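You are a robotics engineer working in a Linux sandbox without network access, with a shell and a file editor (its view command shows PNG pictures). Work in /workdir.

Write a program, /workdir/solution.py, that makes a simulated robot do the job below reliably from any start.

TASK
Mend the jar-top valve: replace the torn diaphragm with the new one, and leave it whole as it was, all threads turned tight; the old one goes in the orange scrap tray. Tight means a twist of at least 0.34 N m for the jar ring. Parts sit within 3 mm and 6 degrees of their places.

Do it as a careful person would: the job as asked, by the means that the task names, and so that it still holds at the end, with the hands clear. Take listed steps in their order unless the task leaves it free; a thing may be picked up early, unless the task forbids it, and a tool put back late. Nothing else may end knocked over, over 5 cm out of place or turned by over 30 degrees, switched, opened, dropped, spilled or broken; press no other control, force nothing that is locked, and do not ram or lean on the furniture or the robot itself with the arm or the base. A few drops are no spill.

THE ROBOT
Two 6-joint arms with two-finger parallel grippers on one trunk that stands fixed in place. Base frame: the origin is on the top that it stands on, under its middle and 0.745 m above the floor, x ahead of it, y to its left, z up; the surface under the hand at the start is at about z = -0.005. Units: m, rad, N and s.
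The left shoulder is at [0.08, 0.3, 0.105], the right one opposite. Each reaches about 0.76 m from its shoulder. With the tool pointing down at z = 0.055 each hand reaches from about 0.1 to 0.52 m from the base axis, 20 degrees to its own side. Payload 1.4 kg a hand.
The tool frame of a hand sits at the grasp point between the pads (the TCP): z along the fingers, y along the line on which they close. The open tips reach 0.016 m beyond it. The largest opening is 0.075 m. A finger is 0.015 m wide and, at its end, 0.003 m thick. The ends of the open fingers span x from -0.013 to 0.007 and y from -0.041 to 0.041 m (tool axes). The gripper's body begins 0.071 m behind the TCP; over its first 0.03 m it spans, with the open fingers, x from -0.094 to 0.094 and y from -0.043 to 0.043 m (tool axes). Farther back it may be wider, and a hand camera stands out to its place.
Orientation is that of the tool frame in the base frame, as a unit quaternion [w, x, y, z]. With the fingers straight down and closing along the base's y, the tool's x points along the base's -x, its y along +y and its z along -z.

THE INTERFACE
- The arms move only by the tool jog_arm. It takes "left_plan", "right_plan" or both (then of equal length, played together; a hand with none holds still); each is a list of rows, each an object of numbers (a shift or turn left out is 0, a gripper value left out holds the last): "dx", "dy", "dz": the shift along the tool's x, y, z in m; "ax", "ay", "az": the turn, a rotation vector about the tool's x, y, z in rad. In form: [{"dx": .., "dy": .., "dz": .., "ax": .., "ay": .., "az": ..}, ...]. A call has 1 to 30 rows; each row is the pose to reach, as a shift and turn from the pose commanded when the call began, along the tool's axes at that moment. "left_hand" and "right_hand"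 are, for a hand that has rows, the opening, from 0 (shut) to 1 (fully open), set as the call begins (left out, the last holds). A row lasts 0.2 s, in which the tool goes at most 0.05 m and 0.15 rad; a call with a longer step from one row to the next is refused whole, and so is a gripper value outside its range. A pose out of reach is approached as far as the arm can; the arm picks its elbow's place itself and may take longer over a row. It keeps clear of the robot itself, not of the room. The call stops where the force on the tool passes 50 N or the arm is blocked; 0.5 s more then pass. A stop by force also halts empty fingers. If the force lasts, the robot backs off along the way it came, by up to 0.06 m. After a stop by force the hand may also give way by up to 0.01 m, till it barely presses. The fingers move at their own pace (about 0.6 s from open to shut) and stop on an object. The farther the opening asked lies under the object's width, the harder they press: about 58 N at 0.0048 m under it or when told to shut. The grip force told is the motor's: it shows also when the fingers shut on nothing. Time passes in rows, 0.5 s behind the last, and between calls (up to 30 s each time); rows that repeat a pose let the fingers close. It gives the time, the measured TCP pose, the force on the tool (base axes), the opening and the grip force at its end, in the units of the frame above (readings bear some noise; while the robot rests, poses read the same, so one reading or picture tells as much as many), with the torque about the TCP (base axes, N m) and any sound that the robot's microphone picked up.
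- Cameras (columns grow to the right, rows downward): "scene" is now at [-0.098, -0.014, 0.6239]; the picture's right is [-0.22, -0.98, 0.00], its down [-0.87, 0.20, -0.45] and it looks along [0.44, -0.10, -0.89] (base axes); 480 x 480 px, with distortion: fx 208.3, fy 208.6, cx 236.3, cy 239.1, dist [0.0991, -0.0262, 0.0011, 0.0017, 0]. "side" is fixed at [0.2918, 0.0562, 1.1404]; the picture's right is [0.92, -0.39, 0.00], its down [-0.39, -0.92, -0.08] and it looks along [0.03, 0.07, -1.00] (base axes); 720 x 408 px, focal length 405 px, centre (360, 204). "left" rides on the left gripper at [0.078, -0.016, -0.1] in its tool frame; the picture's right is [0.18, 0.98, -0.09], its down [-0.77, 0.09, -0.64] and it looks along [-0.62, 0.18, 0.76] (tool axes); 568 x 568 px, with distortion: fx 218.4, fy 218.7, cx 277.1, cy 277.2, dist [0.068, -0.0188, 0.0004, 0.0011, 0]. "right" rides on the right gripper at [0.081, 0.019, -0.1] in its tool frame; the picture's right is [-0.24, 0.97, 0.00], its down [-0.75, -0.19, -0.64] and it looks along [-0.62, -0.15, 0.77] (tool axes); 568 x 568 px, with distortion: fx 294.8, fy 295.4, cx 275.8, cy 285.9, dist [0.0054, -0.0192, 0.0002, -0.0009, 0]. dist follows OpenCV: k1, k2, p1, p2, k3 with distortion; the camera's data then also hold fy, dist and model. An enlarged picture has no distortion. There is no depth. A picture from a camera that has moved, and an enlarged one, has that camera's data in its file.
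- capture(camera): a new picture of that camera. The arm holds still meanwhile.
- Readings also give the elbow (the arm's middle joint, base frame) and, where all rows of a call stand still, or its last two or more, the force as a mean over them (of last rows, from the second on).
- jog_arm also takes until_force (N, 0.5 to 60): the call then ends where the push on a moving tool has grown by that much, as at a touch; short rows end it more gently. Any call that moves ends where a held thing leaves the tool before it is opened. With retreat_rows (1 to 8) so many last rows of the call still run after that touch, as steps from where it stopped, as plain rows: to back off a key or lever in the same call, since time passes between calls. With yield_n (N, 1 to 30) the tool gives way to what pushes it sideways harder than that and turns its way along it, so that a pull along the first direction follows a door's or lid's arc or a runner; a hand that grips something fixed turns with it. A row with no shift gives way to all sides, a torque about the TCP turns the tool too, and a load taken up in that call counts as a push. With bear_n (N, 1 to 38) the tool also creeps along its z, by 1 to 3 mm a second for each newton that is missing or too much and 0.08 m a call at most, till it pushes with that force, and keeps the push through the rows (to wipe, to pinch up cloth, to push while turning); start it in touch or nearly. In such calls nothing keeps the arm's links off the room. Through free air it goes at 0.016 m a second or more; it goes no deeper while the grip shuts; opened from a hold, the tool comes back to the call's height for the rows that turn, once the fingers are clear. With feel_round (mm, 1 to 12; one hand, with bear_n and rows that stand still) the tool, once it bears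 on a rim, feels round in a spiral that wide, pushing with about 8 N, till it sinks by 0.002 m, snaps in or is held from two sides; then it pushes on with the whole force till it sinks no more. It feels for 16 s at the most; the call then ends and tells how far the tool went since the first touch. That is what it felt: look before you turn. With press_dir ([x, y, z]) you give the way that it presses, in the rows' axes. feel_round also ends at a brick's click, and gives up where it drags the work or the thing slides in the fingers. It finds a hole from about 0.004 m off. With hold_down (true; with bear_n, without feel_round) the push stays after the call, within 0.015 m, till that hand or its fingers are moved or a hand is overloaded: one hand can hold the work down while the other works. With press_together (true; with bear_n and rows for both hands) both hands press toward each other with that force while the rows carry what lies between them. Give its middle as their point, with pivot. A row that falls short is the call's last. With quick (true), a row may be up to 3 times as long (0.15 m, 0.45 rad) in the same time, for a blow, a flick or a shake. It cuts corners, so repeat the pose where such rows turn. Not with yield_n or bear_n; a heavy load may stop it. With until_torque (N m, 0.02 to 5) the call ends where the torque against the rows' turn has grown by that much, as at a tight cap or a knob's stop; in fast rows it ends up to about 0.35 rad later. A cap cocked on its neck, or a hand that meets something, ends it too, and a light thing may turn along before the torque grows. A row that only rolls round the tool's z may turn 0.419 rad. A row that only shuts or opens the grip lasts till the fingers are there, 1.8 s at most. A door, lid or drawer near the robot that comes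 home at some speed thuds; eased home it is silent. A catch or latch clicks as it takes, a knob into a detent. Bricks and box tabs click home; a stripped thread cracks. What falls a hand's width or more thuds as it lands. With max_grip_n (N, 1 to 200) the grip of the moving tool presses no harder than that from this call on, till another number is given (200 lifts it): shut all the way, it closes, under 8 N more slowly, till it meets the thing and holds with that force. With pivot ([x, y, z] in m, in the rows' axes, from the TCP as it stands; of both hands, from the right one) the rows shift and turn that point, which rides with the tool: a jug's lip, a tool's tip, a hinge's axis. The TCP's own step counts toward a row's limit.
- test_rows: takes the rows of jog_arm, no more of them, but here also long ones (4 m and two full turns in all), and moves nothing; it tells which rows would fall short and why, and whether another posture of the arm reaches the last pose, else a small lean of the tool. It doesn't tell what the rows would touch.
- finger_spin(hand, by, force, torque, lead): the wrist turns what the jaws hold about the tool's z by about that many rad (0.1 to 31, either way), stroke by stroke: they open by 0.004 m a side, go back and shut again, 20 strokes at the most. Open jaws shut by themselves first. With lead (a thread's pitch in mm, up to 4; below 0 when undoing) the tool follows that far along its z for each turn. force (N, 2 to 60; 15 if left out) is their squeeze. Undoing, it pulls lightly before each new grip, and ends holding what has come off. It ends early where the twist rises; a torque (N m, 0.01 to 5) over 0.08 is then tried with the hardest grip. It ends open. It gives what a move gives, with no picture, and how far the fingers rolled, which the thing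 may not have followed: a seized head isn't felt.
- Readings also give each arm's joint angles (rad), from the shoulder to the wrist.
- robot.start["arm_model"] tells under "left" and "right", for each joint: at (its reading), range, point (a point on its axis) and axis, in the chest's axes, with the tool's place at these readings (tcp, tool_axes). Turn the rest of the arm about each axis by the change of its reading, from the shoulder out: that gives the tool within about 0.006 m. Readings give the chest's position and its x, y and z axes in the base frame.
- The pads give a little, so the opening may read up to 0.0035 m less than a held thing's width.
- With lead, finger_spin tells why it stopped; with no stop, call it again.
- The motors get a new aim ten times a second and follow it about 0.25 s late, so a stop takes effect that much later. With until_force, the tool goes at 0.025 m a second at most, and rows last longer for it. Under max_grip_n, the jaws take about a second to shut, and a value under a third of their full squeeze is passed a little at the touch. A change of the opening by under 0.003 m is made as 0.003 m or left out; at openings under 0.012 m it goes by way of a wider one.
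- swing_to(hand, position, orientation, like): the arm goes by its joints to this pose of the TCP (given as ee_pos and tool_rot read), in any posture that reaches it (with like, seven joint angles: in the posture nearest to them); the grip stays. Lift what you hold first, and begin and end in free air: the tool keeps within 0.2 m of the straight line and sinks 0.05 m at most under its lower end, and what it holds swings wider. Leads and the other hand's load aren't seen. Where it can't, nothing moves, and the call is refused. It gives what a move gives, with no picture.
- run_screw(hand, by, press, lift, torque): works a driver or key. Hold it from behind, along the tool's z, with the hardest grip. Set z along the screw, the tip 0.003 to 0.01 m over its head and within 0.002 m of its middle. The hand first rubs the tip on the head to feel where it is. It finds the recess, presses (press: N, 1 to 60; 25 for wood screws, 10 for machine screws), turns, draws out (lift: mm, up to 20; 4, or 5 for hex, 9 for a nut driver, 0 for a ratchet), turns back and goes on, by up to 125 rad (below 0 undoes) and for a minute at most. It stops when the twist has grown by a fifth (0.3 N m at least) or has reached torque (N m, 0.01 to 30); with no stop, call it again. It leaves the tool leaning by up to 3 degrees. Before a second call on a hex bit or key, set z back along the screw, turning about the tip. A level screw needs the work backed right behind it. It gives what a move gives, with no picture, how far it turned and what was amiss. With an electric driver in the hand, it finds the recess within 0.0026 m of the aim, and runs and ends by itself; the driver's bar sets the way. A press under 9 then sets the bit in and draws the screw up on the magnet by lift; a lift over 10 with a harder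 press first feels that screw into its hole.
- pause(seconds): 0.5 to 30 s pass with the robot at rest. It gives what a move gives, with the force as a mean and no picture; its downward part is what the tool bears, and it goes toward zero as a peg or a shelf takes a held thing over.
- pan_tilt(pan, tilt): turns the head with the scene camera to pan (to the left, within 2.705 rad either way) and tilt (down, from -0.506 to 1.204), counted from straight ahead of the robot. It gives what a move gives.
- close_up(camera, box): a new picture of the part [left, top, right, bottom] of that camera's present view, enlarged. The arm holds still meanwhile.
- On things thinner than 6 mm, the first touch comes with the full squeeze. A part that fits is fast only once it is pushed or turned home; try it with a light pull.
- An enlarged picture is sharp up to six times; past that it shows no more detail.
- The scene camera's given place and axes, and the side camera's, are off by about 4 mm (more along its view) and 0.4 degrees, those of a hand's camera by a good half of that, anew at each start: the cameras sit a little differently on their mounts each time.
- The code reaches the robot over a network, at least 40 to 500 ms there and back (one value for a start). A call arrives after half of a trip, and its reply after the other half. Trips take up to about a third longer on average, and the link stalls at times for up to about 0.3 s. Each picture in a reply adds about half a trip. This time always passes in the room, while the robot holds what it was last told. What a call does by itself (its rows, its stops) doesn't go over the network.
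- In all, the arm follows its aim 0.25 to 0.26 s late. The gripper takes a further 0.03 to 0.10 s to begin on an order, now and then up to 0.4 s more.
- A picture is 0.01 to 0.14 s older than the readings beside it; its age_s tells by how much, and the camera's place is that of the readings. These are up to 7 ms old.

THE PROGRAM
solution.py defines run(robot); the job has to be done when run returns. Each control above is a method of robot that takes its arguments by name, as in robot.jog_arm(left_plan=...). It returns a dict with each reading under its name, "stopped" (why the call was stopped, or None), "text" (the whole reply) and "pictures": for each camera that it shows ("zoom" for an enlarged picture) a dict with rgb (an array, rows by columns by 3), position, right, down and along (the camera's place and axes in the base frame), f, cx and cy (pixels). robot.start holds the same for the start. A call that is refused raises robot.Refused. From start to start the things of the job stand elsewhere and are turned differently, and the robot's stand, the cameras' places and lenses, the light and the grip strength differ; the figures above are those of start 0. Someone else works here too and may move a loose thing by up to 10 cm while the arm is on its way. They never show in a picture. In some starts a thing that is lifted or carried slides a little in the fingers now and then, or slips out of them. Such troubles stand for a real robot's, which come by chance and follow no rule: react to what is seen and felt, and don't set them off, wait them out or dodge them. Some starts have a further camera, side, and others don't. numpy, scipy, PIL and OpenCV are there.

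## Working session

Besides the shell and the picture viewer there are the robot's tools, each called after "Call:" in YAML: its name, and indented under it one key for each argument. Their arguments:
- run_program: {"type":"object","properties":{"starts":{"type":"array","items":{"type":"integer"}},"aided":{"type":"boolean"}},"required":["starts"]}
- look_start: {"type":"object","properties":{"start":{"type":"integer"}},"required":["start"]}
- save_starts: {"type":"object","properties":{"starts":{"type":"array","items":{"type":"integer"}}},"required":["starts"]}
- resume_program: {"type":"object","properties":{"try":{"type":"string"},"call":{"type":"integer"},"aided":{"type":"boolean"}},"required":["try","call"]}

Start 0 reads:
time_s: 0.0
left_ee_pos: [0.397, 0.2969, 0.1245]
left_tool_rot: [-0.012, 0.0, 1.0, -0.002]
left_force: [0.0, -0.4, 0.9]
left_moment: [-0.01, 0.03, 0.01]
left_grip_width: 0.075
left_grasp_force: 0.1
left_joint angles: [0.007, 0.454, 0.0, 1.274, 1.44, 1.567, 0.005]
left_elbow: [0.1959, 0.299, 0.3422]
right_ee_pos: [0.3991, -0.2974, 0.1275]
right_tool_rot: [-0.01, 0.001, 1.0, 0.002]
right_force: [1.1, -0.5, 1.1]
right_moment: [0.05, 0.03, 0.01]
right_grip_width: 0.075
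right_grasp_force: 0.1
right_joint angles: [0.005, 0.457, 0.0, 1.255, 1.449, 1.567, 0.007]
right_elbow: [0.1959, -0.2989, 0.3419]
chest position: [-0.0, -0.0002, 0.1048]
chest axes: [[1.0, 0.0, 0.0], [0.0, 1.0, 0.0], [0.0, 0.0, 1.0]]
head pan, tilt: [-0.222, 1.103]
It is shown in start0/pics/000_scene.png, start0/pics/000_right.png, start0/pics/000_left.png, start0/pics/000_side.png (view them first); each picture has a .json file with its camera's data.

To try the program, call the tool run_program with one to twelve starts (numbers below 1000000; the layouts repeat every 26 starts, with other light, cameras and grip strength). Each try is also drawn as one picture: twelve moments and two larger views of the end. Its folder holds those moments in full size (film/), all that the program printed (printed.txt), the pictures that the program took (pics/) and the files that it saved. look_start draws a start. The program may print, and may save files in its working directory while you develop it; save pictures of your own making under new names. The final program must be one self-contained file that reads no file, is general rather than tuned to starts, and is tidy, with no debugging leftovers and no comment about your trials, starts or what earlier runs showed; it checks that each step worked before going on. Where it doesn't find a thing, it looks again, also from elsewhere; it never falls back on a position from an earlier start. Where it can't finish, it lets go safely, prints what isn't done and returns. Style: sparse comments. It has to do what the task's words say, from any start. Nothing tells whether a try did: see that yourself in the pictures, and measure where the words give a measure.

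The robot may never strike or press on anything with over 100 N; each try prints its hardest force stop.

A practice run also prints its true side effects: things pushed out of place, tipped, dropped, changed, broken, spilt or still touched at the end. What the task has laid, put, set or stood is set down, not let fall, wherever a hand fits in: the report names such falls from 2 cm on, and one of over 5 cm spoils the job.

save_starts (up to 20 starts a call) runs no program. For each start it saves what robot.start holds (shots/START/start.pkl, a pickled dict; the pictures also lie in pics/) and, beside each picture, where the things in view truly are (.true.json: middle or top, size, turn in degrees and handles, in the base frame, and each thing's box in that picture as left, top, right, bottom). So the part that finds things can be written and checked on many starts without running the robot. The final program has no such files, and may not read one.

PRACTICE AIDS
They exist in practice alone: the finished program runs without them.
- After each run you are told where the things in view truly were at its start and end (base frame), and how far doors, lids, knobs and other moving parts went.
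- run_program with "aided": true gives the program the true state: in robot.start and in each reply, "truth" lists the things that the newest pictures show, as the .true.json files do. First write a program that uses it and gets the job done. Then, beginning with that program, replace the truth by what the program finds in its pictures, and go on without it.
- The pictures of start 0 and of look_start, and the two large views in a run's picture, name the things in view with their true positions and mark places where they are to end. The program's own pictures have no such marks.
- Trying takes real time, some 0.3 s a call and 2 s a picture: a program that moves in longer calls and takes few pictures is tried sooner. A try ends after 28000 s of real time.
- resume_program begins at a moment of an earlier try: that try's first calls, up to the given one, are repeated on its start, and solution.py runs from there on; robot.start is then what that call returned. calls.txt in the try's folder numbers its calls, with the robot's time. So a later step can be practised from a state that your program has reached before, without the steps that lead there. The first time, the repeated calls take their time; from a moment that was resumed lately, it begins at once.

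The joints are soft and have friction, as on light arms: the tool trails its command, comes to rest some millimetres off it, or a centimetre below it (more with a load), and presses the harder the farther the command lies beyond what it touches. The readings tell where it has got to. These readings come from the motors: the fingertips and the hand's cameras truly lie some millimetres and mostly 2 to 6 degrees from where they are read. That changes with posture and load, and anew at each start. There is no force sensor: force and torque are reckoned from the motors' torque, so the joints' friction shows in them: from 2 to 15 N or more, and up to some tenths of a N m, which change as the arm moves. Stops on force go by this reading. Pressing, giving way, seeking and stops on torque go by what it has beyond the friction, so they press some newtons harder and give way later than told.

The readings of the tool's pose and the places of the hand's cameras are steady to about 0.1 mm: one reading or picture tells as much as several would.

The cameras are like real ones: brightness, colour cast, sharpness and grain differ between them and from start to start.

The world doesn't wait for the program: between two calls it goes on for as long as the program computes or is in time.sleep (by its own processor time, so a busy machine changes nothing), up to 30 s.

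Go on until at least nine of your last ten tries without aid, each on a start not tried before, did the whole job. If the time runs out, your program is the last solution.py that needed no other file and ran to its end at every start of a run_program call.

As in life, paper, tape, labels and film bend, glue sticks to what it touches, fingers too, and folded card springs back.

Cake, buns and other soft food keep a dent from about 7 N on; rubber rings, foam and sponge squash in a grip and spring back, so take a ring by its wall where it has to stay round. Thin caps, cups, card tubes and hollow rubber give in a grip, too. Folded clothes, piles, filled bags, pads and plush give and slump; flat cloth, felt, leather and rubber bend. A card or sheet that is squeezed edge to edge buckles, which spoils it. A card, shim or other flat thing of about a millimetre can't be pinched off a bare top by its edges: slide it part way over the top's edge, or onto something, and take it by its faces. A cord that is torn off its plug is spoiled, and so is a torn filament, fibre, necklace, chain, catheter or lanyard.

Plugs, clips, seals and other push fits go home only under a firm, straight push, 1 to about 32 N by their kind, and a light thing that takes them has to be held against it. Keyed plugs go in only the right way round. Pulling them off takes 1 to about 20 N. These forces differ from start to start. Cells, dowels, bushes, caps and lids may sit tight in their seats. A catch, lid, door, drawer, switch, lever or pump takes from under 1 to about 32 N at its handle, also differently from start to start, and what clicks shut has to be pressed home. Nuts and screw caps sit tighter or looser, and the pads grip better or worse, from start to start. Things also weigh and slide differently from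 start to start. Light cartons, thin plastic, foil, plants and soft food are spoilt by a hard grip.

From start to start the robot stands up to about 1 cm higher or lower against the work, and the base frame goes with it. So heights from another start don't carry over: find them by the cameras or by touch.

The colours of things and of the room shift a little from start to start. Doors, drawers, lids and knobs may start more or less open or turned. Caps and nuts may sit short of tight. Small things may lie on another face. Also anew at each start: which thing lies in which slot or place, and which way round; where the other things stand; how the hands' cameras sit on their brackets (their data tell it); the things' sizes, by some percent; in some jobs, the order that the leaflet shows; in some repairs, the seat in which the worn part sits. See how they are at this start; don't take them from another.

```bash
cd /workdir; ls -laR . | head -50; cat start0/pics/*.json | head -150; nproc; free -g; python3 -c "import cv2, scipy, numpy; print(cv2.__version__, scipy.__version__, numpy.__version__)"
```

```text
.:
total 16
drwxr-xr-x  4 agent agent 4096 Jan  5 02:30 .
drwxr-xr-x 22 root  root  4096 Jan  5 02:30 ..
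drwxr-xr-x  2 agent agent 4096 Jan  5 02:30 pics
drwxr-xr-x  3 agent agent 4096 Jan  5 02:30 start0

./pics:
total 8
drwxr-xr-x 2 agent agent 4096 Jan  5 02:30 .
drwxr-xr-x 4 agent agent 4096 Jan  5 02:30 ..

./start0:
total 12
drwxr-xr-x 3 agent agent 4096 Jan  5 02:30 .
drwxr-xr-x 4 agent agent 4096 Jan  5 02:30 ..
drwxr-xr-x 2 agent agent 4096 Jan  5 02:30 pics

./start0/pics:
total 1368
drwxr-xr-x 2 agent agent   4096 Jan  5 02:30 .
drwxr-xr-x 3 agent agent   4096 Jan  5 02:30 ..
-rw-r--r-- 1 agent agent    275 Jan  1  1970 000_left.json
-rw-r--r-- 1 agent agent 351610 Jan  1  1970 000_left.png
-rw-r--r-- 1 agent agent    277 Jan  1  1970 000_right.json
-rw-r--r-- 1 agent agent 286940 Jan  1  1970 000_right.png
-rw-r--r-- 1 agent agent    277 Jan  1  1970 000_scene.json
-rw-r--r-- 1 agent agent 298733 Jan  1  1970 000_scene.png
-rw-r--r-- 1 agent agent    198 Jan  1  1970 000_side.json
-rw-r--r-- 1 agent agent 431942 Jan  1  1970 000_side.png
{"position": [0.3208, 0.2807, 0.2269], "right": [-0.1811, 0.9794, 0.0896], "down": [0.7794, 0.0873, 0.6204], "along": [0.5998, 0.1821, -0.7792], "f": 218.4, "cx": 277.1, "cy": 277.2, "fy": 218.7, "dist": [0.068, -0.0188, 0.0004, 0.0011, 0], "model": "radial", "age_s": 0.048}{"position": [0.3196, -0.2785, 0.2284], "right": [0.2471, 0.969, 0.0034], "down": [0.757, -0.1953, 0.6237], "along": [0.6049, -0.1515, -0.7817], "f": 294.8, "cx": 275.8, "cy": 285.9, "fy": 295.4, "dist": [0.0054, -0.0192, 0.0002, -0.0009, 0], "model": "radial", "age_s": 0.029}{"position": [-0.098, -0.014, 0.6239], "right": [-0.2203, -0.9754, 0.0], "down": [-0.8704, 0.1965, -0.4515], "along": [0.4404, -0.0994, -0.8923], "f": 208.3, "cx": 236.3, "cy": 239.1, "fy": 208.6, "dist": [0.0991, -0.0262, 0.0011, 0.0017, 0], "model": "radial", "age_s": 0.039}{"position":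 [0.2918, 0.0562, 1.1404], "right": [0.9222, -0.3867, 0.0], "down": [-0.3854, -0.9193, -0.0795], "along": [0.0307, 0.0733, -0.9968], "f": 405.4, "cx": 360.0, "cy": 204.0, "age_s": 0.032}2
               total        used        free      shared  buff/cache   available
Mem:               3           0           3           0           0           3
Swap:              0           0           0
4.12.0 1.16.1 2.3.5
```

View /workdir/start0/pics/000_scene.png

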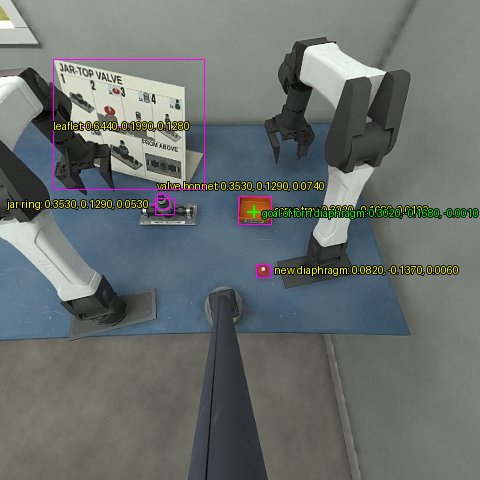

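View /workdir/start0/pics/000_right.png

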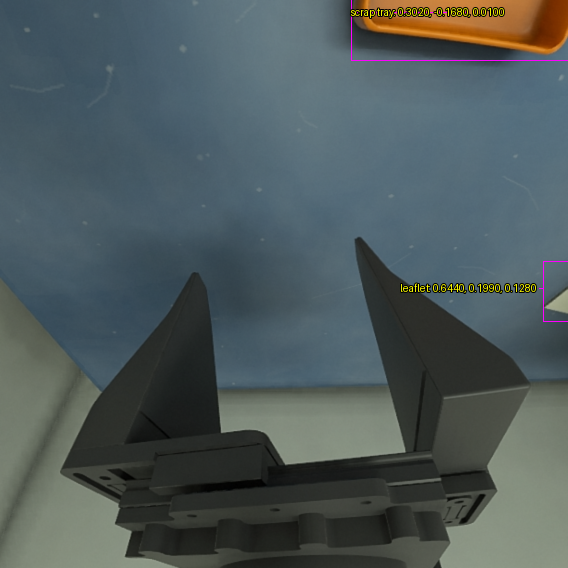

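View /workdir/start0/pics/000_left.png

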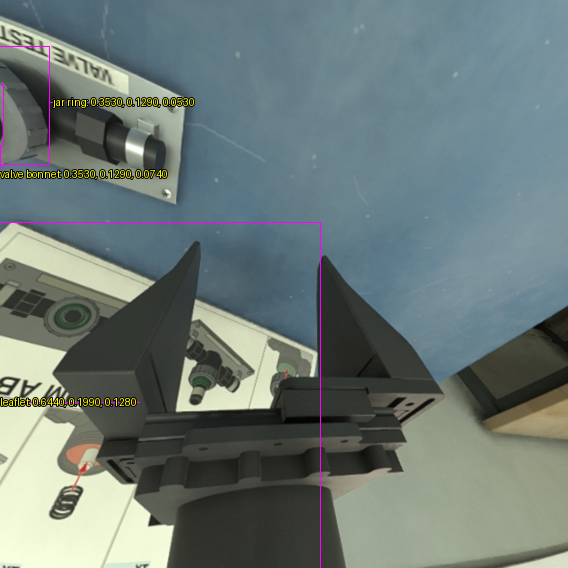

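View /workdir/start0/pics/000_side.png

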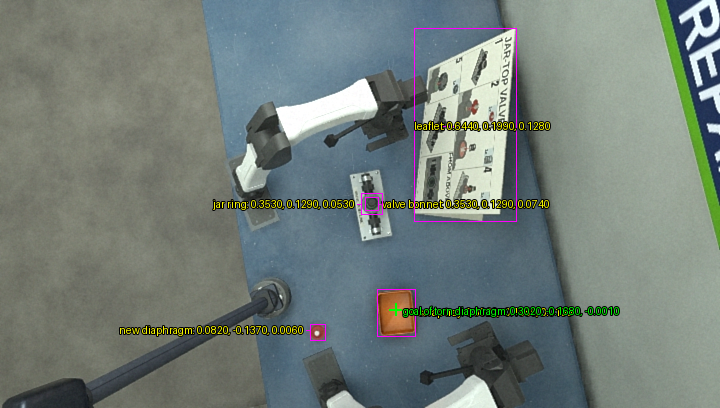

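Call:
save_starts:
  starts: [0,1,2,3,4,5,6,7,8,9,10,11,12,13,14,15,16,17,18,19]

```text
shots/0: start.pkl, pics/000_scene.true.json, pics/000_right.true.json, pics/000_left.true.json, pics/000_side.true.json
shots/1: start.pkl, pics/000_scene.true.json, pics/000_right.true.json, pics/000_left.true.json, pics/000_side.true.json
shots/2: start.pkl, pics/000_scene.true.json, pics/000_right.true.json, pics/000_left.true.json, pics/000_side.true.json
shots/3: start.pkl, pics/000_scene.true.json, pics/000_right.true.json, pics/000_left.true.json, pics/000_side.true.json
shots/4: start.pkl, pics/000_scene.true.json, pics/000_right.true.json, pics/000_left.true.json, pics/000_side.true.json
shots/5: start.pkl, pics/000_scene.true.json, pics/000_right.true.json, pics/000_left.true.json, pics/000_side.true.json
shots/6: start.pkl, pics/000_scene.true.json, pics/000_right.true.json, pics/000_left.true.json, pics/000_side.true.json
shots/7: start.pkl, pics/000_scene.true.json, pics/000_right.true.json, pics/000_left.true.json, pics/000_side.true.json
shots/8: start.pkl, pics/000_scene.true.json, pics/000_right.true.json, pics/000_left.true.json, pics/000_side.true.json
shots/9: start.pkl, pics/000_scene.true.json, pics/000_right.true.json, pics/000_left.true.json, pics/000_side.true.json
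shots/10: start.pkl, pics/000_scene.true.json, pics/000_right.true.json, pics/000_left.true.json, pics/000_side.true.json
shots/11: start.pkl, pics/000_scene.true.json, pics/000_right.true.json, pics/000_left.true.json, pics/000_side.true.json
shots/12: start.pkl, pics/000_scene.true.json, pics/000_right.true.json, pics/000_left.true.json, pics/000_side.true.json
shots/13: start.pkl, pics/000_scene.true.json, pics/000_right.true.json, pics/000_left.true.json, pics/000_side.true.json
shots/14: start.pkl, pics/000_scene.true.json, pics/000_right.true.json, pics/000_left.true.json, pics/000_side.true.json
shots/15: start.pkl, pics/000_scene.true.json, pics/000_right.true.json, pics/000_left.true.json, pics/000_side.true.json
shots/16: start.pkl, pics/000_scene.true.json, pics/000_right.true.json, pics/000_left.true.json, pics/000_side.true.json
shots/17: start.pkl, pics/000_scene.true.json, pics/000_right.true.json, pics/000_left.true.json, pics/000_side.true.json
shots/18: start.pkl, pics/000_scene.true.json, pics/000_right.true.json, pics/000_left.true.json, pics/000_side.true.json
shots/19: start.pkl, pics/000_scene.true.json, pics/000_right.true.json, pics/000_left.true.json, pics/000_side.true.json
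```

```bash
cd /workdir; ls shots/0 shots/0/pics; cat shots/0/pics/*scene.true.json
```

```text
shots/0:
pics
start.pkl

shots/0/pics:
000_left.json
000_left.png
000_left.true.json
000_right.json
000_right.png
000_right.true.json
000_scene.json
000_scene.png
000_scene.true.json
000_side.json
000_side.png
000_side.true.json
{"time_s": 0.0, "things": [{"name": "new diaphragm", "centre": [0.082, -0.137, 0.006], "size": [0.042, 0.042, 0.022], "yaw": 171.0, "tilt": 0, "foot_top_z": [-0.005, 0.018], "box": [256, 264, 270, 277]}, {"name": "valve bonnet", "centre": [0.353, 0.129, 0.074], "size": [0.042, 0.042, 0.051], "yaw": -102.0, "tilt": 0, "foot_top_z": [0.048, 0.1], "box": [157, 194, 169, 209]}, {"name": "jar ring", "centre": [0.353, 0.129, 0.053], "size": [0.056, 0.056, 0.019], "yaw": -16.0, "tilt": 0, "foot_top_z": [0.044, 0.063], "box": [155, 198, 174, 214]}, {"name": "orange scrap tray", "top": [0.302, -0.168, -0.001], "size": [0.107, 0.089], "yaw": -107.0}, {"name": "scrap tray", "centre": [0.302, -0.168, 0.01], "size": [0.113, 0.095, 0.03], "yaw": -107.0, "tilt": 0, "foot_top_z": [-0.005, 0.025], "box": [238, 196, 271, 224]}, {"name": "leaflet", "centre": [0.644, 0.199, 0.128], "size": [0.422, 0.193, 0.267], "yaw": -119.0, "tilt": 0, "foot_top_z": [-0.005, 0.262], "box": [53, 59, 204, 189]}]}
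```

Call:
save_starts:
  starts: [20,21,22,23,24,25,26,27,28,29,30,31,32,33,34,35,36,37,38,39]

```text
shots/20: start.pkl, pics/000_scene.true.json, pics/000_right.true.json, pics/000_left.true.json, pics/000_side.true.json
shots/21: start.pkl, pics/000_scene.true.json, pics/000_right.true.json, pics/000_left.true.json, pics/000_side.true.json
shots/22: start.pkl, pics/000_scene.true.json, pics/000_right.true.json, pics/000_left.true.json, pics/000_side.true.json
shots/23: start.pkl, pics/000_scene.true.json, pics/000_right.true.json, pics/000_left.true.json, pics/000_side.true.json
shots/24: start.pkl, pics/000_scene.true.json, pics/000_right.true.json, pics/000_left.true.json, pics/000_side.true.json
shots/25: start.pkl, pics/000_scene.true.json, pics/000_right.true.json, pics/000_left.true.json, pics/000_side.true.json
shots/26: start.pkl, pics/000_scene.true.json, pics/000_right.true.json, pics/000_left.true.json, pics/000_side.true.json
shots/27: start.pkl, pics/000_scene.true.json, pics/000_right.true.json, pics/000_left.true.json, pics/000_side.true.json
shots/28: start.pkl, pics/000_scene.true.json, pics/000_right.true.json, pics/000_left.true.json, pics/000_side.true.json
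shots/29: start.pkl, pics/000_scene.true.json, pics/000_right.true.json, pics/000_left.true.json, pics/000_side.true.json
shots/30: start.pkl, pics/000_scene.true.json, pics/000_right.true.json, pics/000_left.true.json, pics/000_side.true.json
shots/31: start.pkl, pics/000_scene.true.json, pics/000_right.true.json, pics/000_left.true.json, pics/000_side.true.json
shots/32: start.pkl, pics/000_scene.true.json, pics/000_right.true.json, pics/000_left.true.json, pics/000_side.true.json
shots/33: start.pkl, pics/000_scene.true.json, pics/000_right.true.json, pics/000_left.true.json, pics/000_side.true.json
shots/34: start.pkl, pics/000_scene.true.json, pics/000_right.true.json, pics/000_left.true.json, pics/000_side.true.json
shots/35: start.pkl, pics/000_scene.true.json, pics/000_right.true.json, pics/000_left.true.json, pics/000_side.true.json
shots/36: start.pkl, pics/000_scene.true.json, pics/000_right.true.json, pics/000_left.true.json, pics/000_side.true.json
shots/37: start.pkl, pics/000_scene.true.json, pics/000_right.true.json, pics/000_left.true.json, pics/000_side.true.json
shots/38: start.pkl, pics/000_scene.true.json, pics/000_right.true.json, pics/000_left.true.json, pics/000_side.true.json
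shots/39: start.pkl, pics/000_scene.true.json, pics/000_right.true.json, pics/000_left.true.json, pics/000_side.true.json
```

```bash
cd /workdir; cat > /tmp/ls.py <<'E'
import json,glob,pickle
for s in range(40):
    d={}
    for f in glob.glob(f'shots/{s}/pics/*.true.json'):
        for t in json.load(open(f))['things']: d[t['name']]=t
    print(s, len(glob.glob(f'shots/{s}/pics/*.png')))
    for k in sorted(d):
        t=d[k]
        if k=='orange scrap tray': continue
        print('   ',k,t.get('centre',t.get('top')),t['size'],t['yaw'],t.get('tilt'),t.get('foot_top_z'))
st=pickle.load(open('shots/0/start.pkl','rb'))
for k,v in st.items():
    if k!='pictures': print(k,v)
E
python3 /tmp/ls.py
```

```text
0 4
    jar ring [0.353, 0.129, 0.053] [0.056, 0.056, 0.019] -16.0 0 [0.044, 0.063]
    leaflet [0.644, 0.199, 0.128] [0.422, 0.193, 0.267] -119.0 0 [-0.005, 0.262]
    new diaphragm [0.082, -0.137, 0.006] [0.042, 0.042, 0.022] 171.0 0 [-0.005, 0.018]
    scrap tray [0.302, -0.168, 0.01] [0.113, 0.095, 0.03] -107.0 0 [-0.005, 0.025]
    valve bonnet [0.353, 0.129, 0.074] [0.042, 0.042, 0.051] -102.0 0 [0.048, 0.1]
1 4
    jar ring [0.28, 0.121, 0.049] [0.056, 0.056, 0.019] 61.0 0 [0.04, 0.059]
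    leaflet [0.485, 0.024, 0.13] [0.442, 0.203, 0.279] -96.0 0 [-0.009, 0.27]
    new diaphragm [0.0, 0.089, 0.002] [0.042, 0.042, 0.022] 96.0 0 [-0.009, 0.013]
    scrap tray [0.241, -0.178, 0.005] [0.115, 0.095, 0.028] -81.0 0 [-0.009, 0.019]
    valve bonnet [0.28, 0.121, 0.07] [0.042, 0.042, 0.052] -98.0 0 [0.044, 0.095]
2 4
    jar ring [0.294, 0.145, 0.052] [0.056, 0.056, 0.019] -86.0 0 [0.042, 0.061]
    leaflet [0.609, 0.126, 0.125] [0.413, 0.189, 0.261] -89.0 0 [-0.005, 0.256]
    new diaphragm [0.593, -0.22, 0.006] [0.042, 0.042, 0.022] 0.0 0 [-0.005, 0.017]
    scrap tray [0.306, -0.111, 0.009] [0.113, 0.094, 0.028] -2.0 0 [-0.005, 0.023]
    valve bonnet [0.294, 0.145, 0.073] [0.042, 0.042, 0.052] -86.0 0 [0.048, 0.099]
3 4
    jar ring [0.257, 0.141, 0.055] [0.057, 0.057, 0.02] -82.0 0 [0.045, 0.065]
    leaflet [0.528, 0.172, 0.13] [0.424, 0.194, 0.268] -90.0 0 [-0.004, 0.264]
    new diaphragm [0.187, 0.171, 0.008] [0.043, 0.043, 0.022] -179.0 0 [-0.004, 0.019]
    scrap tray [0.322, -0.169, 0.01] [0.114, 0.099, 0.028] -74.0 0 [-0.004, 0.024]
    valve bonnet [0.257, 0.141, 0.077] [0.043, 0.043, 0.053] -82.0 0 [0.051, 0.103]
4 4
    jar ring [0.316, 0.158, 0.058] [0.062, 0.062, 0.021] -91.0 0 [0.047, 0.068]
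    leaflet [0.577, 0.285, 0.133] [0.441, 0.202, 0.279] -111.0 0 [-0.006, 0.273]
    new diaphragm [0.328, -0.27, 0.006] [0.046, 0.046, 0.024] 157.0 0 [-0.006, 0.019]
    scrap tray [0.209, -0.01, 0.009] [0.116, 0.098, 0.03] 159.0 0 [-0.006, 0.024]
    valve bonnet [0.316, 0.158, 0.081] [0.047, 0.047, 0.057] -91.0 0 [0.053, 0.11]
5 4
    jar ring [0.318, 0.089, 0.054] [0.061, 0.061, 0.021] -123.0 0 [0.044, 0.064]
    leaflet [0.541, 0.036, 0.132] [0.445, 0.204, 0.281] -123.0 0 [-0.008, 0.273]
    new diaphragm [0.021, -0.113, 0.004] [0.045, 0.045, 0.024] -123.0 0 [-0.008, 0.016]
    scrap tray [0.162, -0.192, 0.006] [0.112, 0.096, 0.029] -134.0 0 [-0.008, 0.021]
    valve bonnet [0.318, 0.089, 0.077] [0.046, 0.046, 0.056] -123.0 0 [0.049, 0.105]
6 4
    jar ring [0.293, 0.078, 0.065] [0.062, 0.062, 0.021] 96.0 0 [0.054, 0.076]
    leaflet [0.596, 0.242, 0.143] [0.454, 0.208, 0.287] -80.0 0 [0.0, 0.287]
    new diaphragm [0.179, 0.189, 0.012] [0.046, 0.046, 0.024] -99.0 0 [0.0, 0.025]
    scrap tray [0.366, -0.232, 0.014] [0.116, 0.095, 0.028] -82.0 0 [0.0, 0.028]
    valve bonnet [0.293, 0.078, 0.087] [0.047, 0.047, 0.057] -79.0 0 [0.059, 0.116]
7 4
    jar ring [0.302, 0.064, 0.054] [0.056, 0.056, 0.019] -120.0 0 [0.044, 0.063]
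    leaflet [0.53, 0.003, 0.137] [0.444, 0.203, 0.28] -123.0 0 [-0.003, 0.277]
    new diaphragm [0.274, 0.126, 0.008] [0.041, 0.041, 0.022] 90.0 5 [-0.004, 0.02]
    scrap tray [0.225, -0.176, 0.011] [0.116, 0.096, 0.03] 156.0 0 [-0.003, 0.026]
    valve bonnet [0.302, 0.064, 0.075] [0.042, 0.042, 0.051] -120.0 0 [0.049, 0.101]
8 4
    jar ring [0.352, 0.21, 0.054] [0.057, 0.057, 0.019] 74.0 0 [0.045, 0.064]
    leaflet [0.708, 0.203, 0.133] [0.437, 0.2, 0.276] -94.0 0 [-0.005, 0.271]
    new diaphragm [0.443, 0.168, 0.006] [0.042, 0.042, 0.022] 92.0 0 [-0.005, 0.018]
    scrap tray [0.326, -0.121, 0.009] [0.115, 0.096, 0.028] -98.0 0 [-0.005, 0.023]
    valve bonnet [0.352, 0.21, 0.075] [0.042, 0.042, 0.052] -96.0 0 [0.049, 0.101]
9 4
    jar ring [0.312, 0.147, 0.059] [0.059, 0.059, 0.02] 95.0 0 [0.049, 0.069]
    leaflet [0.616, 0.065, 0.129] [0.419, 0.192, 0.264] -80.0 0 [-0.003, 0.261]
    new diaphragm [0.068, 0.132, 0.009] [0.044, 0.044, 0.023] 49.0 0 [-0.003, 0.02]
    scrap tray [0.3, -0.144, 0.012] [0.118, 0.093, 0.029] -79.0 0 [-0.003, 0.026]
    valve bonnet [0.312, 0.147, 0.08] [0.044, 0.044, 0.054] -92.0 0 [0.053, 0.107]
10 4
    jar ring [0.268, 0.263, 0.059] [0.061, 0.061, 0.021] 99.0 0 [0.049, 0.07]
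    leaflet [0.597, 0.264, 0.129] [0.422, 0.194, 0.267] -91.0 0 [-0.004, 0.262]
    new diaphragm [0.083, -0.038, 0.008] [0.045, 0.045, 0.024] -94.0 0 [-0.004, 0.02]
    scrap tray [0.293, -0.018, 0.01] [0.115, 0.096, 0.028] -78.0 0 [-0.004, 0.024]
    valve bonnet [0.268, 0.263, 0.081] [0.045, 0.045, 0.056] -88.0 0 [0.053, 0.109]
11 4
    jar ring [0.242, 0.22, 0.051] [0.056, 0.056, 0.019] -90.0 0 [0.041, 0.06]
    leaflet [0.498, 0.139, 0.135] [0.45, 0.206, 0.284] -78.0 0 [-0.007, 0.278]
    new diaphragm [0.418, -0.147, 0.004] [0.042, 0.042, 0.022] -94.0 0 [-0.007, 0.016]
    scrap tray [0.257, -0.108, 0.008] [0.112, 0.097, 0.029] -92.0 0 [-0.007, 0.023]
    valve bonnet [0.242, 0.22, 0.072] [0.042, 0.042, 0.052] -90.0 0 [0.046, 0.098]
12 4
    jar ring [0.338, 0.191, 0.057] [0.056, 0.056, 0.019] -103.0 0 [0.047, 0.066]
    leaflet [0.624, 0.056, 0.139] [0.441, 0.202, 0.278] -95.0 0 [0.0, 0.278]
    new diaphragm [0.331, -0.036, 0.011] [0.041, 0.041, 0.022] 74.0 0 [0.0, 0.022]
    scrap tray [0.208, 0.106, 0.014] [0.115, 0.096, 0.029] -158.0 0 [0.0, 0.029]
    valve bonnet [0.338, 0.191, 0.078] [0.042, 0.042, 0.051] -103.0 0 [0.052, 0.103]
13 4
    jar ring [0.256, 0.09, 0.053] [0.06, 0.06, 0.02] -64.0 0 [0.042, 0.063]
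    leaflet [0.56, 0.053, 0.123] [0.417, 0.191, 0.263] -114.0 0 [-0.009, 0.254]
    new diaphragm [0.243, -0.093, 0.003] [0.044, 0.044, 0.023] 30.0 0 [-0.009, 0.015]
    scrap tray [0.194, -0.218, 0.005] [0.116, 0.093, 0.028] -100.0 0 [-0.009, 0.019]
    valve bonnet [0.256, 0.09, 0.075] [0.045, 0.045, 0.055] -105.0 0 [0.048, 0.103]
14 4
    jar ring [0.302, 0.137, 0.057] [0.061, 0.061, 0.021] -85.0 0 [0.046, 0.067]
    leaflet [0.495, 0.27, 0.12] [0.398, 0.183, 0.251] -76.0 0 [-0.006, 0.246]
    new diaphragm [0.283, -0.348, 0.007] [0.045, 0.045, 0.024] -148.0 0 [-0.006, 0.019]
    scrap tray [0.346, -0.161, 0.008] [0.114, 0.094, 0.028] -81.0 0 [-0.006, 0.022]
    valve bonnet [0.302, 0.137, 0.08] [0.046, 0.046, 0.056] -85.0 0 [0.052, 0.108]
15 4
    jar ring [0.225, 0.186, 0.053] [0.058, 0.058, 0.02] 150.0 0 [0.043, 0.063]
    leaflet [0.499, 0.285, 0.135] [0.454, 0.208, 0.287] -68.0 0 [-0.008, 0.278]
    new diaphragm [0.122, 0.024, 0.003] [0.043, 0.043, 0.023] -70.0 0 [-0.008, 0.015]
    scrap tray [0.294, -0.131, 0.007] [0.113, 0.093, 0.03] -85.0 0 [-0.008, 0.022]
    valve bonnet [0.225, 0.186, 0.073] [0.043, 0.043, 0.053] -80.0 0 [0.046, 0.1]
16 4
    jar ring [0.287, 0.086, 0.054] [0.059, 0.059, 0.02] -89.0 0 [0.044, 0.064]
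    leaflet [0.509, 0.182, 0.124] [0.41, 0.188, 0.259] -92.0 0 [-0.006, 0.253]
    new diaphragm [0.152, 0.178, 0.006] [0.044, 0.044, 0.023] 0.0 0 [-0.006, 0.018]
    scrap tray [0.314, -0.205, 0.009] [0.117, 0.097, 0.029] -93.0 0 [-0.006, 0.023]
    valve bonnet [0.287, 0.086, 0.077] [0.044, 0.044, 0.054] -89.0 0 [0.05, 0.104]
17 4
    jar ring [0.272, 0.117, 0.048] [0.056, 0.056, 0.019] 26.0 0 [0.038, 0.057]
    leaflet [0.559, 0.102, 0.132] [0.449, 0.206, 0.284] -97.0 0 [-0.01, 0.274]
    new diaphragm [0.383, 0.154, 0.001] [0.041, 0.041, 0.022] 101.0 0 [-0.01, 0.012]
    scrap tray [0.264, -0.177, 0.005] [0.113, 0.093, 0.03] -92.0 0 [-0.01, 0.02]
    valve bonnet [0.272, 0.117, 0.068] [0.042, 0.042, 0.051] -95.0 0 [0.043, 0.094]
18 4
    jar ring [0.281, 0.008, 0.062] [0.062, 0.062, 0.021] -77.0 0 [0.051, 0.072]
    leaflet [0.538, 0.187, 0.131] [0.418, 0.192, 0.264] -74.0 0 [-0.001, 0.263]
    new diaphragm [0.298, 0.216, 0.011] [0.046, 0.046, 0.024] 91.0 0 [-0.001, 0.023]
    scrap tray [0.37, -0.273, 0.013] [0.114, 0.095, 0.028] -62.0 0 [-0.001, 0.027]
    valve bonnet [0.281, 0.008, 0.085] [0.046, 0.046, 0.057] -77.0 0 [0.057, 0.114]
19 4
    jar ring [0.279, 0.183, 0.057] [0.063, 0.063, 0.021] -79.0 0 [0.047, 0.068]
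    leaflet [0.587, 0.176, 0.121] [0.404, 0.185, 0.255] -59.0 0 [-0.006, 0.249]
    new diaphragm [0.234, -0.043, 0.006] [0.046, 0.046, 0.024] 108.0 0 [-0.006, 0.019]
    scrap tray [0.353, -0.144, 0.008] [0.116, 0.098, 0.029] -92.0 0 [-0.006, 0.023]
    valve bonnet [0.279, 0.183, 0.081] [0.047, 0.047, 0.057] -79.0 0 [0.053, 0.11]
20 4
    jar ring [0.299, 0.295, 0.049] [0.056, 0.056, 0.019] -24.0 0 [0.04, 0.059]
    leaflet [0.635, 0.373, 0.123] [0.418, 0.192, 0.264] -81.0 0 [-0.009, 0.255]
    new diaphragm [0.192, -0.139, 0.003] [0.042, 0.042, 0.022] 70.0 0 [-0.009, 0.014]
    scrap tray [0.36, 0.089, 0.005] [0.113, 0.096, 0.028] -88.0 0 [-0.009, 0.019]
    valve bonnet [0.299, 0.295, 0.07] [0.042, 0.042, 0.052] -89.0 0 [0.044, 0.096]
21 4
    jar ring [0.337, 0.046, 0.057] [0.063, 0.063, 0.021] -94.0 0 [0.046, 0.068]
    leaflet [0.552, -0.033, 0.124] [0.416, 0.191, 0.263] -109.0 0 [-0.007, 0.255]
    new diaphragm [0.129, 0.001, 0.005] [0.047, 0.047, 0.025] 57.0 0 [-0.007, 0.018]
    scrap tray [0.223, -0.165, 0.007] [0.12, 0.099, 0.028] -106.0 0 [-0.007, 0.021]
    valve bonnet [0.337, 0.046, 0.081] [0.047, 0.047, 0.058] -94.0 0 [0.052, 0.11]
22 4
    jar ring [0.288, 0.191, 0.061] [0.061, 0.061, 0.021] -87.0 0 [0.05, 0.071]
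    leaflet [0.535, 0.251, 0.136] [0.435, 0.2, 0.275] -76.0 0 [-0.001, 0.274]
    new diaphragm [0.094, 0.05, 0.011] [0.045, 0.045, 0.024] -14.0 0 [-0.001, 0.023]
    scrap tray [0.328, -0.122, 0.013] [0.114, 0.098, 0.029] -83.0 0 [-0.001, 0.028]
    valve bonnet [0.288, 0.191, 0.084] [0.045, 0.045, 0.056] -87.0 0 [0.056, 0.112]
23 4
    jar ring [0.275, 0.281, 0.048] [0.055, 0.055, 0.019] -79.0 0 [0.039, 0.057]
    leaflet [0.553, 0.323, 0.121] [0.409, 0.187, 0.258] -91.0 0 [-0.008, 0.25]
    new diaphragm [0.192, 0.084, 0.003] [0.041, 0.041, 0.022] 59.0 0 [-0.008, 0.014]
    scrap tray [0.342, -0.034, 0.006] [0.12, 0.095, 0.029] -81.0 0 [-0.008, 0.021]
    valve bonnet [0.275, 0.281, 0.069] [0.041, 0.041, 0.051] -79.0 0 [0.044, 0.095]
24 4
    jar ring [0.298, 0.145, 0.055] [0.059, 0.059, 0.02] 140.0 0 [0.045, 0.065]
    leaflet [0.501, 0.208, 0.117] [0.392, 0.18, 0.248] -101.0 0 [-0.007, 0.241]
    new diaphragm [0.378, -0.391, 0.005] [0.044, 0.044, 0.023] 108.0 0 [-0.007, 0.017]
    scrap tray [0.361, -0.136, 0.007] [0.116, 0.1, 0.028] -70.0 0 [-0.007, 0.021]
    valve bonnet [0.298, 0.145, 0.076] [0.044, 0.044, 0.054] -82.0 0 [0.049, 0.103]
25 4
    jar ring [0.347, 0.129, 0.058] [0.059, 0.059, 0.02] -105.0 0 [0.048, 0.068]
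    leaflet [0.545, 0.002, 0.13] [0.418, 0.192, 0.264] -107.0 0 [-0.002, 0.262]
    new diaphragm [0.433, 0.137, 0.009] [0.044, 0.044, 0.023] -74.0 0 [-0.002, 0.021]
    scrap tray [0.293, -0.169, 0.012] [0.114, 0.097, 0.029] -117.0 0 [-0.002, 0.027]
    valve bonnet [0.347, 0.129, 0.081] [0.044, 0.044, 0.055] -105.0 0 [0.054, 0.108]
26 4
    jar ring [0.353, 0.129, 0.053] [0.056, 0.056, 0.019] -16.0 0 [0.044, 0.063]
    leaflet [0.644, 0.199, 0.128] [0.422, 0.193, 0.267] -119.0 0 [-0.005, 0.262]
    new diaphragm [0.082, -0.137, 0.006] [0.042, 0.042, 0.022] 171.0 0 [-0.005, 0.018]
    scrap tray [0.302, -0.168, 0.01] [0.113, 0.095, 0.03] -107.0 0 [-0.005, 0.025]
    valve bonnet [0.353, 0.129, 0.074] [0.042, 0.042, 0.051] -102.0 0 [0.048, 0.1]
27 4
    jar ring [0.28, 0.121, 0.049] [0.056, 0.056, 0.019] 61.0 0 [0.04, 0.059]
    leaflet [0.486, 0.024, 0.13] [0.442, 0.203, 0.279] -96.0 0 [-0.009, 0.27]
    new diaphragm [0.0, 0.089, 0.002] [0.042, 0.042, 0.022] 96.0 0 [-0.009, 0.013]
    scrap tray [0.241, -0.178, 0.005] [0.115, 0.095, 0.028] -81.0 0 [-0.009, 0.019]
    valve bonnet [0.28, 0.121, 0.07] [0.042, 0.042, 0.052] -98.0 0 [0.044, 0.095]
28 4
    jar ring [0.294, 0.145, 0.052] [0.056, 0.056, 0.019] -86.0 0 [0.042, 0.061]
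    leaflet [0.609, 0.126, 0.125] [0.413, 0.189, 0.261] -89.0 0 [-0.005, 0.256]
    new diaphragm [0.593, -0.22, 0.006] [0.042, 0.042, 0.022] 0.0 0 [-0.005, 0.017]
    scrap tray [0.306, -0.111, 0.009] [0.113, 0.094, 0.028] -2.0 0 [-0.005, 0.023]
    valve bonnet [0.294, 0.145, 0.073] [0.042, 0.042, 0.052] -86.0 0 [0.048, 0.099]
29 4
    jar ring [0.257, 0.141, 0.055] [0.057, 0.057, 0.02] -82.0 0 [0.045, 0.065]
    leaflet [0.528, 0.172, 0.13] [0.424, 0.194, 0.268] -90.0 0 [-0.004, 0.264]
    new diaphragm [0.187, 0.171, 0.008] [0.043, 0.043, 0.022] -179.0 0 [-0.004, 0.019]
    scrap tray [0.322, -0.169, 0.01] [0.114, 0.099, 0.028] -74.0 0 [-0.004, 0.024]
    valve bonnet [0.257, 0.141, 0.077] [0.043, 0.043, 0.053] -82.0 0 [0.051, 0.103]
30 4
    jar ring [0.316, 0.158, 0.058] [0.062, 0.062, 0.021] -91.0 0 [0.047, 0.068]
    leaflet [0.577, 0.285, 0.133] [0.441, 0.202, 0.279] -111.0 0 [-0.006, 0.273]
    new diaphragm [0.328, -0.27, 0.006] [0.046, 0.046, 0.024] 157.0 0 [-0.006, 0.019]
    scrap tray [0.209, -0.01, 0.009] [0.116, 0.098, 0.03] 159.0 0 [-0.006, 0.024]
    valve bonnet [0.316, 0.158, 0.081] [0.047, 0.047, 0.057] -91.0 0 [0.053, 0.11]
31 4
    jar ring [0.318, 0.089, 0.054] [0.061, 0.061, 0.021] -123.0 0 [0.044, 0.064]
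    leaflet [0.541, 0.036, 0.132] [0.445, 0.204, 0.281] -123.0 0 [-0.008, 0.273]
    new diaphragm [0.021, -0.113, 0.004] [0.045, 0.045, 0.024] -123.0 0 [-0.008, 0.016]
    scrap tray [0.162, -0.192, 0.006] [0.112, 0.096, 0.029] -134.0 0 [-0.008, 0.021]
    valve bonnet [0.318, 0.089, 0.077] [0.046, 0.046, 0.056] -123.0 0 [0.049, 0.105]
32 4
    jar ring [0.293, 0.078, 0.065] [0.062, 0.062, 0.021] 96.0 0 [0.054, 0.076]
    leaflet [0.596, 0.242, 0.143] [0.454, 0.208, 0.287] -80.0 0 [0.0, 0.287]
    new diaphragm [0.179, 0.189, 0.012] [0.046, 0.046, 0.024] -99.0 0 [0.0, 0.025]
    scrap tray [0.366, -0.232, 0.014] [0.116, 0.095, 0.028] -82.0 0 [0.0, 0.028]
    valve bonnet [0.293, 0.078, 0.087] [0.047, 0.047, 0.057] -79.0 0 [0.059, 0.116]
33 4
    jar ring [0.302, 0.064, 0.054] [0.056, 0.056, 0.019] -120.0 0 [0.044, 0.063]
    leaflet [0.53, 0.003, 0.137] [0.444, 0.203, 0.28] -123.0 0 [-0.003, 0.277]
    new diaphragm [0.274, 0.126, 0.008] [0.041, 0.041, 0.022] 90.0 5 [-0.004, 0.02]
    scrap tray [0.225, -0.176, 0.011] [0.116, 0.096, 0.03] 156.0 0 [-0.003, 0.026]
    valve bonnet [0.302, 0.064, 0.075] [0.042, 0.042, 0.051] -120.0 0 [0.049, 0.101]
34 4
    jar ring [0.352, 0.21, 0.054] [0.057, 0.057, 0.019] 74.0 0 [0.045, 0.064]
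    leaflet [0.708, 0.203, 0.133] [0.437, 0.2, 0.276] -94.0 0 [-0.005, 0.271]
    new diaphragm [0.443, 0.168, 0.006] [0.042, 0.042, 0.022] 92.0 0 [-0.005, 0.018]
    scrap tray [0.326, -0.121, 0.009] [0.115, 0.096, 0.028] -98.0 0 [-0.005, 0.023]
    valve bonnet [0.352, 0.21, 0.075] [0.042, 0.042, 0.052] -96.0 0 [0.049, 0.101]
35 4
    jar ring [0.312, 0.147, 0.059] [0.059, 0.059, 0.02] 95.0 0 [0.049, 0.069]
    leaflet [0.616, 0.065, 0.129] [0.419, 0.192, 0.264] -80.0 0 [-0.003, 0.261]
    new diaphragm [0.068, 0.132, 0.009] [0.044, 0.044, 0.023] 49.0 0 [-0.003, 0.02]
    scrap tray [0.3, -0.144, 0.012] [0.118, 0.093, 0.029] -79.0 0 [-0.003, 0.026]
    valve bonnet [0.312, 0.147, 0.08] [0.044, 0.044, 0.054] -92.0 0 [0.053, 0.107]
36 4
    jar ring [0.268, 0.263, 0.059] [0.061, 0.061, 0.021] 99.0 0 [0.049, 0.07]
    leaflet [0.597, 0.264, 0.129] [0.422, 0.194, 0.267] -91.0 0 [-0.004, 0.262]
    new diaphragm [0.083, -0.038, 0.008] [0.045, 0.045, 0.024] -94.0 0 [-0.004, 0.02]
    scrap tray [0.293, -0.018, 0.01] [0.115, 0.096, 0.028] -78.0 0 [-0.004, 0.024]
    valve bonnet [0.268, 0.263, 0.081] [0.045, 0.045, 0.056] -88.0 0 [0.053, 0.109]
37 4
    jar ring [0.242, 0.22, 0.051] [0.056, 0.056, 0.019] -90.0 0 [0.041, 0.06]
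    leaflet [0.498, 0.139, 0.135] [0.45, 0.206, 0.284] -78.0 0 [-0.007, 0.278]
    new diaphragm [0.418, -0.147, 0.004] [0.042, 0.042, 0.022] -94.0 0 [-0.007, 0.016]
    scrap tray [0.257, -0.108, 0.008] [0.112, 0.097, 0.029] -92.0 0 [-0.007, 0.023]
    valve bonnet [0.242, 0.22, 0.072] [0.042, 0.042, 0.052] -90.0 0 [0.046, 0.098]
38 4
    jar ring [0.338, 0.191, 0.057] [0.056, 0.056, 0.019] -103.0 0 [0.047, 0.066]
    leaflet [0.624, 0.056, 0.139] [0.441, 0.202, 0.278] -95.0 0 [0.0, 0.278]
    new diaphragm [0.331, -0.036, 0.011] [0.041, 0.041, 0.022] 74.0 0 [0.0, 0.022]
    scrap tray [0.208, 0.106, 0.014] [0.115, 0.096, 0.029] -158.0 0 [0.0, 0.029]
    valve bonnet [0.338, 0.191, 0.078] [0.042, 0.042, 0.051] -103.0 0 [0.052, 0.103]
39 4
    jar ring [0.256, 0.09, 0.053] [0.06, 0.06, 0.02] -64.0 0 [0.042, 0.063]
    leaflet [0.56, 0.053, 0.123] [0.417, 0.191, 0.263] -114.0 0 [-0.009, 0.254]
    new diaphragm [0.243, -0.093, 0.003] [0.044, 0.044, 0.023] 30.0 0 [-0.009, 0.015]
    scrap tray [0.194, -0.218, 0.005] [0.116, 0.093, 0.028] -100.0 0 [-0.009, 0.019]
    valve bonnet [0.256, 0.09, 0.075] [0.045, 0.045, 0.055] -105.0 0 [0.048, 0.103]
stopped None
text time_s: 0.0
left_ee_pos: [0.397, 0.2969, 0.1245]
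left_tool_rot: [-0.012, 0.0, 1.0, -0.002]
left_force: [0.0, -0.4, 0.9]
left_moment: [-0.01, 0.03, 0.01]
left_grip_width: 0.075
left_grasp_force: 0.1
left_joint angles: [0.007, 0.454, 0.0, 1.274, 1.44, 1.567, 0.005]
left_elbow: [0.1959, 0.299, 0.3422]
right_ee_pos: [0.3991, -0.2974, 0.1275]
right_tool_rot: [-0.01, 0.001, 1.0, 0.002]
right_force: [1.1, -0.5, 1.1]
right_moment: [0.05, 0.03, 0.01]
right_grip_width: 0.075
right_grasp_force: 0.1
right_joint angles: [0.005, 0.457, 0.0, 1.255, 1.449, 1.567, 0.007]
right_elbow: [0.1959, -0.2989, 0.3419]
chest position: [-0.0, -0.0002, 0.1048]
chest axes: [[1.0, 0.0, 0.0], [0.0, 1.0, 0.0], [0.0, 0.0, 1.0]]
head pan, tilt: [-0.222, 1.103]
time_s 0.0
left_ee_pos [0.397, 0.2969, 0.1245]
left_tool_rot [-0.012, 0.0, 1.0, -0.002]
left_force [0.0, -0.4, 0.9]
left_moment [-0.01, 0.03, 0.01]
left_grip_width 0.075
left_grasp_force 0.1
left_joint angles [0.007, 0.454, 0.0, 1.274, 1.44, 1.567, 0.005]
left_elbow [0.1959, 0.299, 0.3422]
right_ee_pos [0.3991, -0.2974, 0.1275]
right_tool_rot [-0.01, 0.001, 1.0, 0.002]
right_force [1.1, -0.5, 1.1]
right_moment [0.05, 0.03, 0.01]
right_grip_width 0.075
right_grasp_force 0.1
right_joint angles [0.005, 0.457, 0.0, 1.255, 1.449, 1.567, 0.007]
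right_elbow [0.1959, -0.2989, 0.3419]
chest position [-0.0, -0.0002, 0.1048]
chest axes [[1.0, 0.0, 0.0], [0.0, 1.0, 0.0], [0.0, 0.0, 1.0]]
head pan, tilt [-0.222, 1.103]
arm_model {'left': {'at': [0.00628, 0.45309, 0.0, 1.27339, 1.43972, 1.56643, 0.00593], 'range': [[-2.58309, 3.01942], [-1.53589, 2.05949], [0.0, 0.0], [0.03491, 3.05433], [-1.53589, 1.53589], [0.03491, 3.10669], [-2.05949, 2.05949]], 'point': [[0.06, 0.3, -0.0409], [0.08, 0.2998, 0.0], [0.08, 0.2998, 0.0], [0.1956, 0.2991, 0.2374], [0.4469, 0.2975, 0.2587], [0.4846, 0.2973, 0.1837], [0.4442, 0.2974, 0.1494]], 'axis': [[0.0, 0.0, -1.0], [0.0063, 1.0, 0.0], [0.0, 0.0, 0.0], [0.0063, 1.0, 0.0], [0.0063, 1.0, 0.0], [0.9997, -0.0063, -0.0247], [0.0247, 0.0041, 0.9997]], 'slides': [False, False, False, False, False, False, False], 'tcp': [0.397, 0.2969, 0.0195], 'tool_axes': [[-0.9997, 0.0005, 0.0247], [0.0004, 1.0, -0.0041], [-0.0247, -0.0041, -0.9997]]}, 'right': {'at': [0.00593, 0.45693, 0.0, 1.25524, 1.44793, 1.56783, 0.00716], 'range': [[-2.58309, 3.01942], [-1.53589, 2.05949], [0.0, 0.0], [0.03491, 3.05433], [-1.53589, 1.53589], [0.03491, 3.10669], [-2.05949, 2.05949]], 'point': [[0.06, -0.3, -0.0409], [0.08, -0.2999, 0.0], [0.08, -0.2999, 0.0], [0.1965, -0.2992, 0.2369], [0.4475, -0.2977, 0.2618], [0.4856, -0.2975, 0.1871], [0.4455, -0.2976, 0.1525]], 'axis': [[0.0, 0.0, 1.0], [-0.0059, 1.0, 0.0], [0.0, 0.0, 0.0], [-0.0059, 1.0, 0.0], [-0.0059, 1.0, 0.0], [-0.9998, -0.0059, 0.0185], [-0.0185, 0.0029, -0.9998]], 'slides': [False, False, False, False, False, False, False], 'tcp': [0.3991, -0.2972, 0.0224], 'tool_axes': [[-0.9998, 0.0012, 0.0185], [0.0013, 1.0, 0.0029], [-0.0185, 0.0029, -0.9998]]}}
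```

```bash
cd /workdir; cat > solution.py <<'E'
import numpy as np
def run(robot):
    r = robot.pan_tilt(pan=0.3, tilt=0.75)
    print(r['text'], list(r['pictures']))
    p = robot.capture(camera='scene')['pictures']['scene']
    def proj(p, X):
        d = np.array(X)-np.array(p['position'])
        z = d@np.array(p['along'])
        return p['cx']+p['f']*(d@np.array(p['right']))/z, p['cy']+p['f']*(d@np.array(p['down']))/z
    r = robot.jog_arm(left_plan=[dict(dy=0.03*i, dx=0.02*i) for i in range(1,8)])
    print(r['text'], list(r['pictures']))
    for X,h in (([0.644,0.199,0.128],60),([0.68,0.199,0.2],40),([0.353,0.129,0.05],40),([0.082,-0.137,0.006],40)):
        u,v = proj(p,X)
        r = robot.close_up(camera='scene', box=[int(u-h),int(v-h),int(u+h),int(v+h)])
        z = r['pictures']['zoom']
        print(r['text'], {k:(v if k!='rgb' else v.shape) for k,v in z.items()})
    for b in ([410,25,530,125],[400,120,520,225],[340,165,410,245],[290,310,345,355]):
        r = robot.close_up(camera='side', box=b)
        z = r['pictures']['zoom']
        print(r['text'], {k:(v if k!='rgb' else v.shape) for k,v in z.items()})
    print([a for a in dir(robot)])
E
```

```text
(no output)
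```

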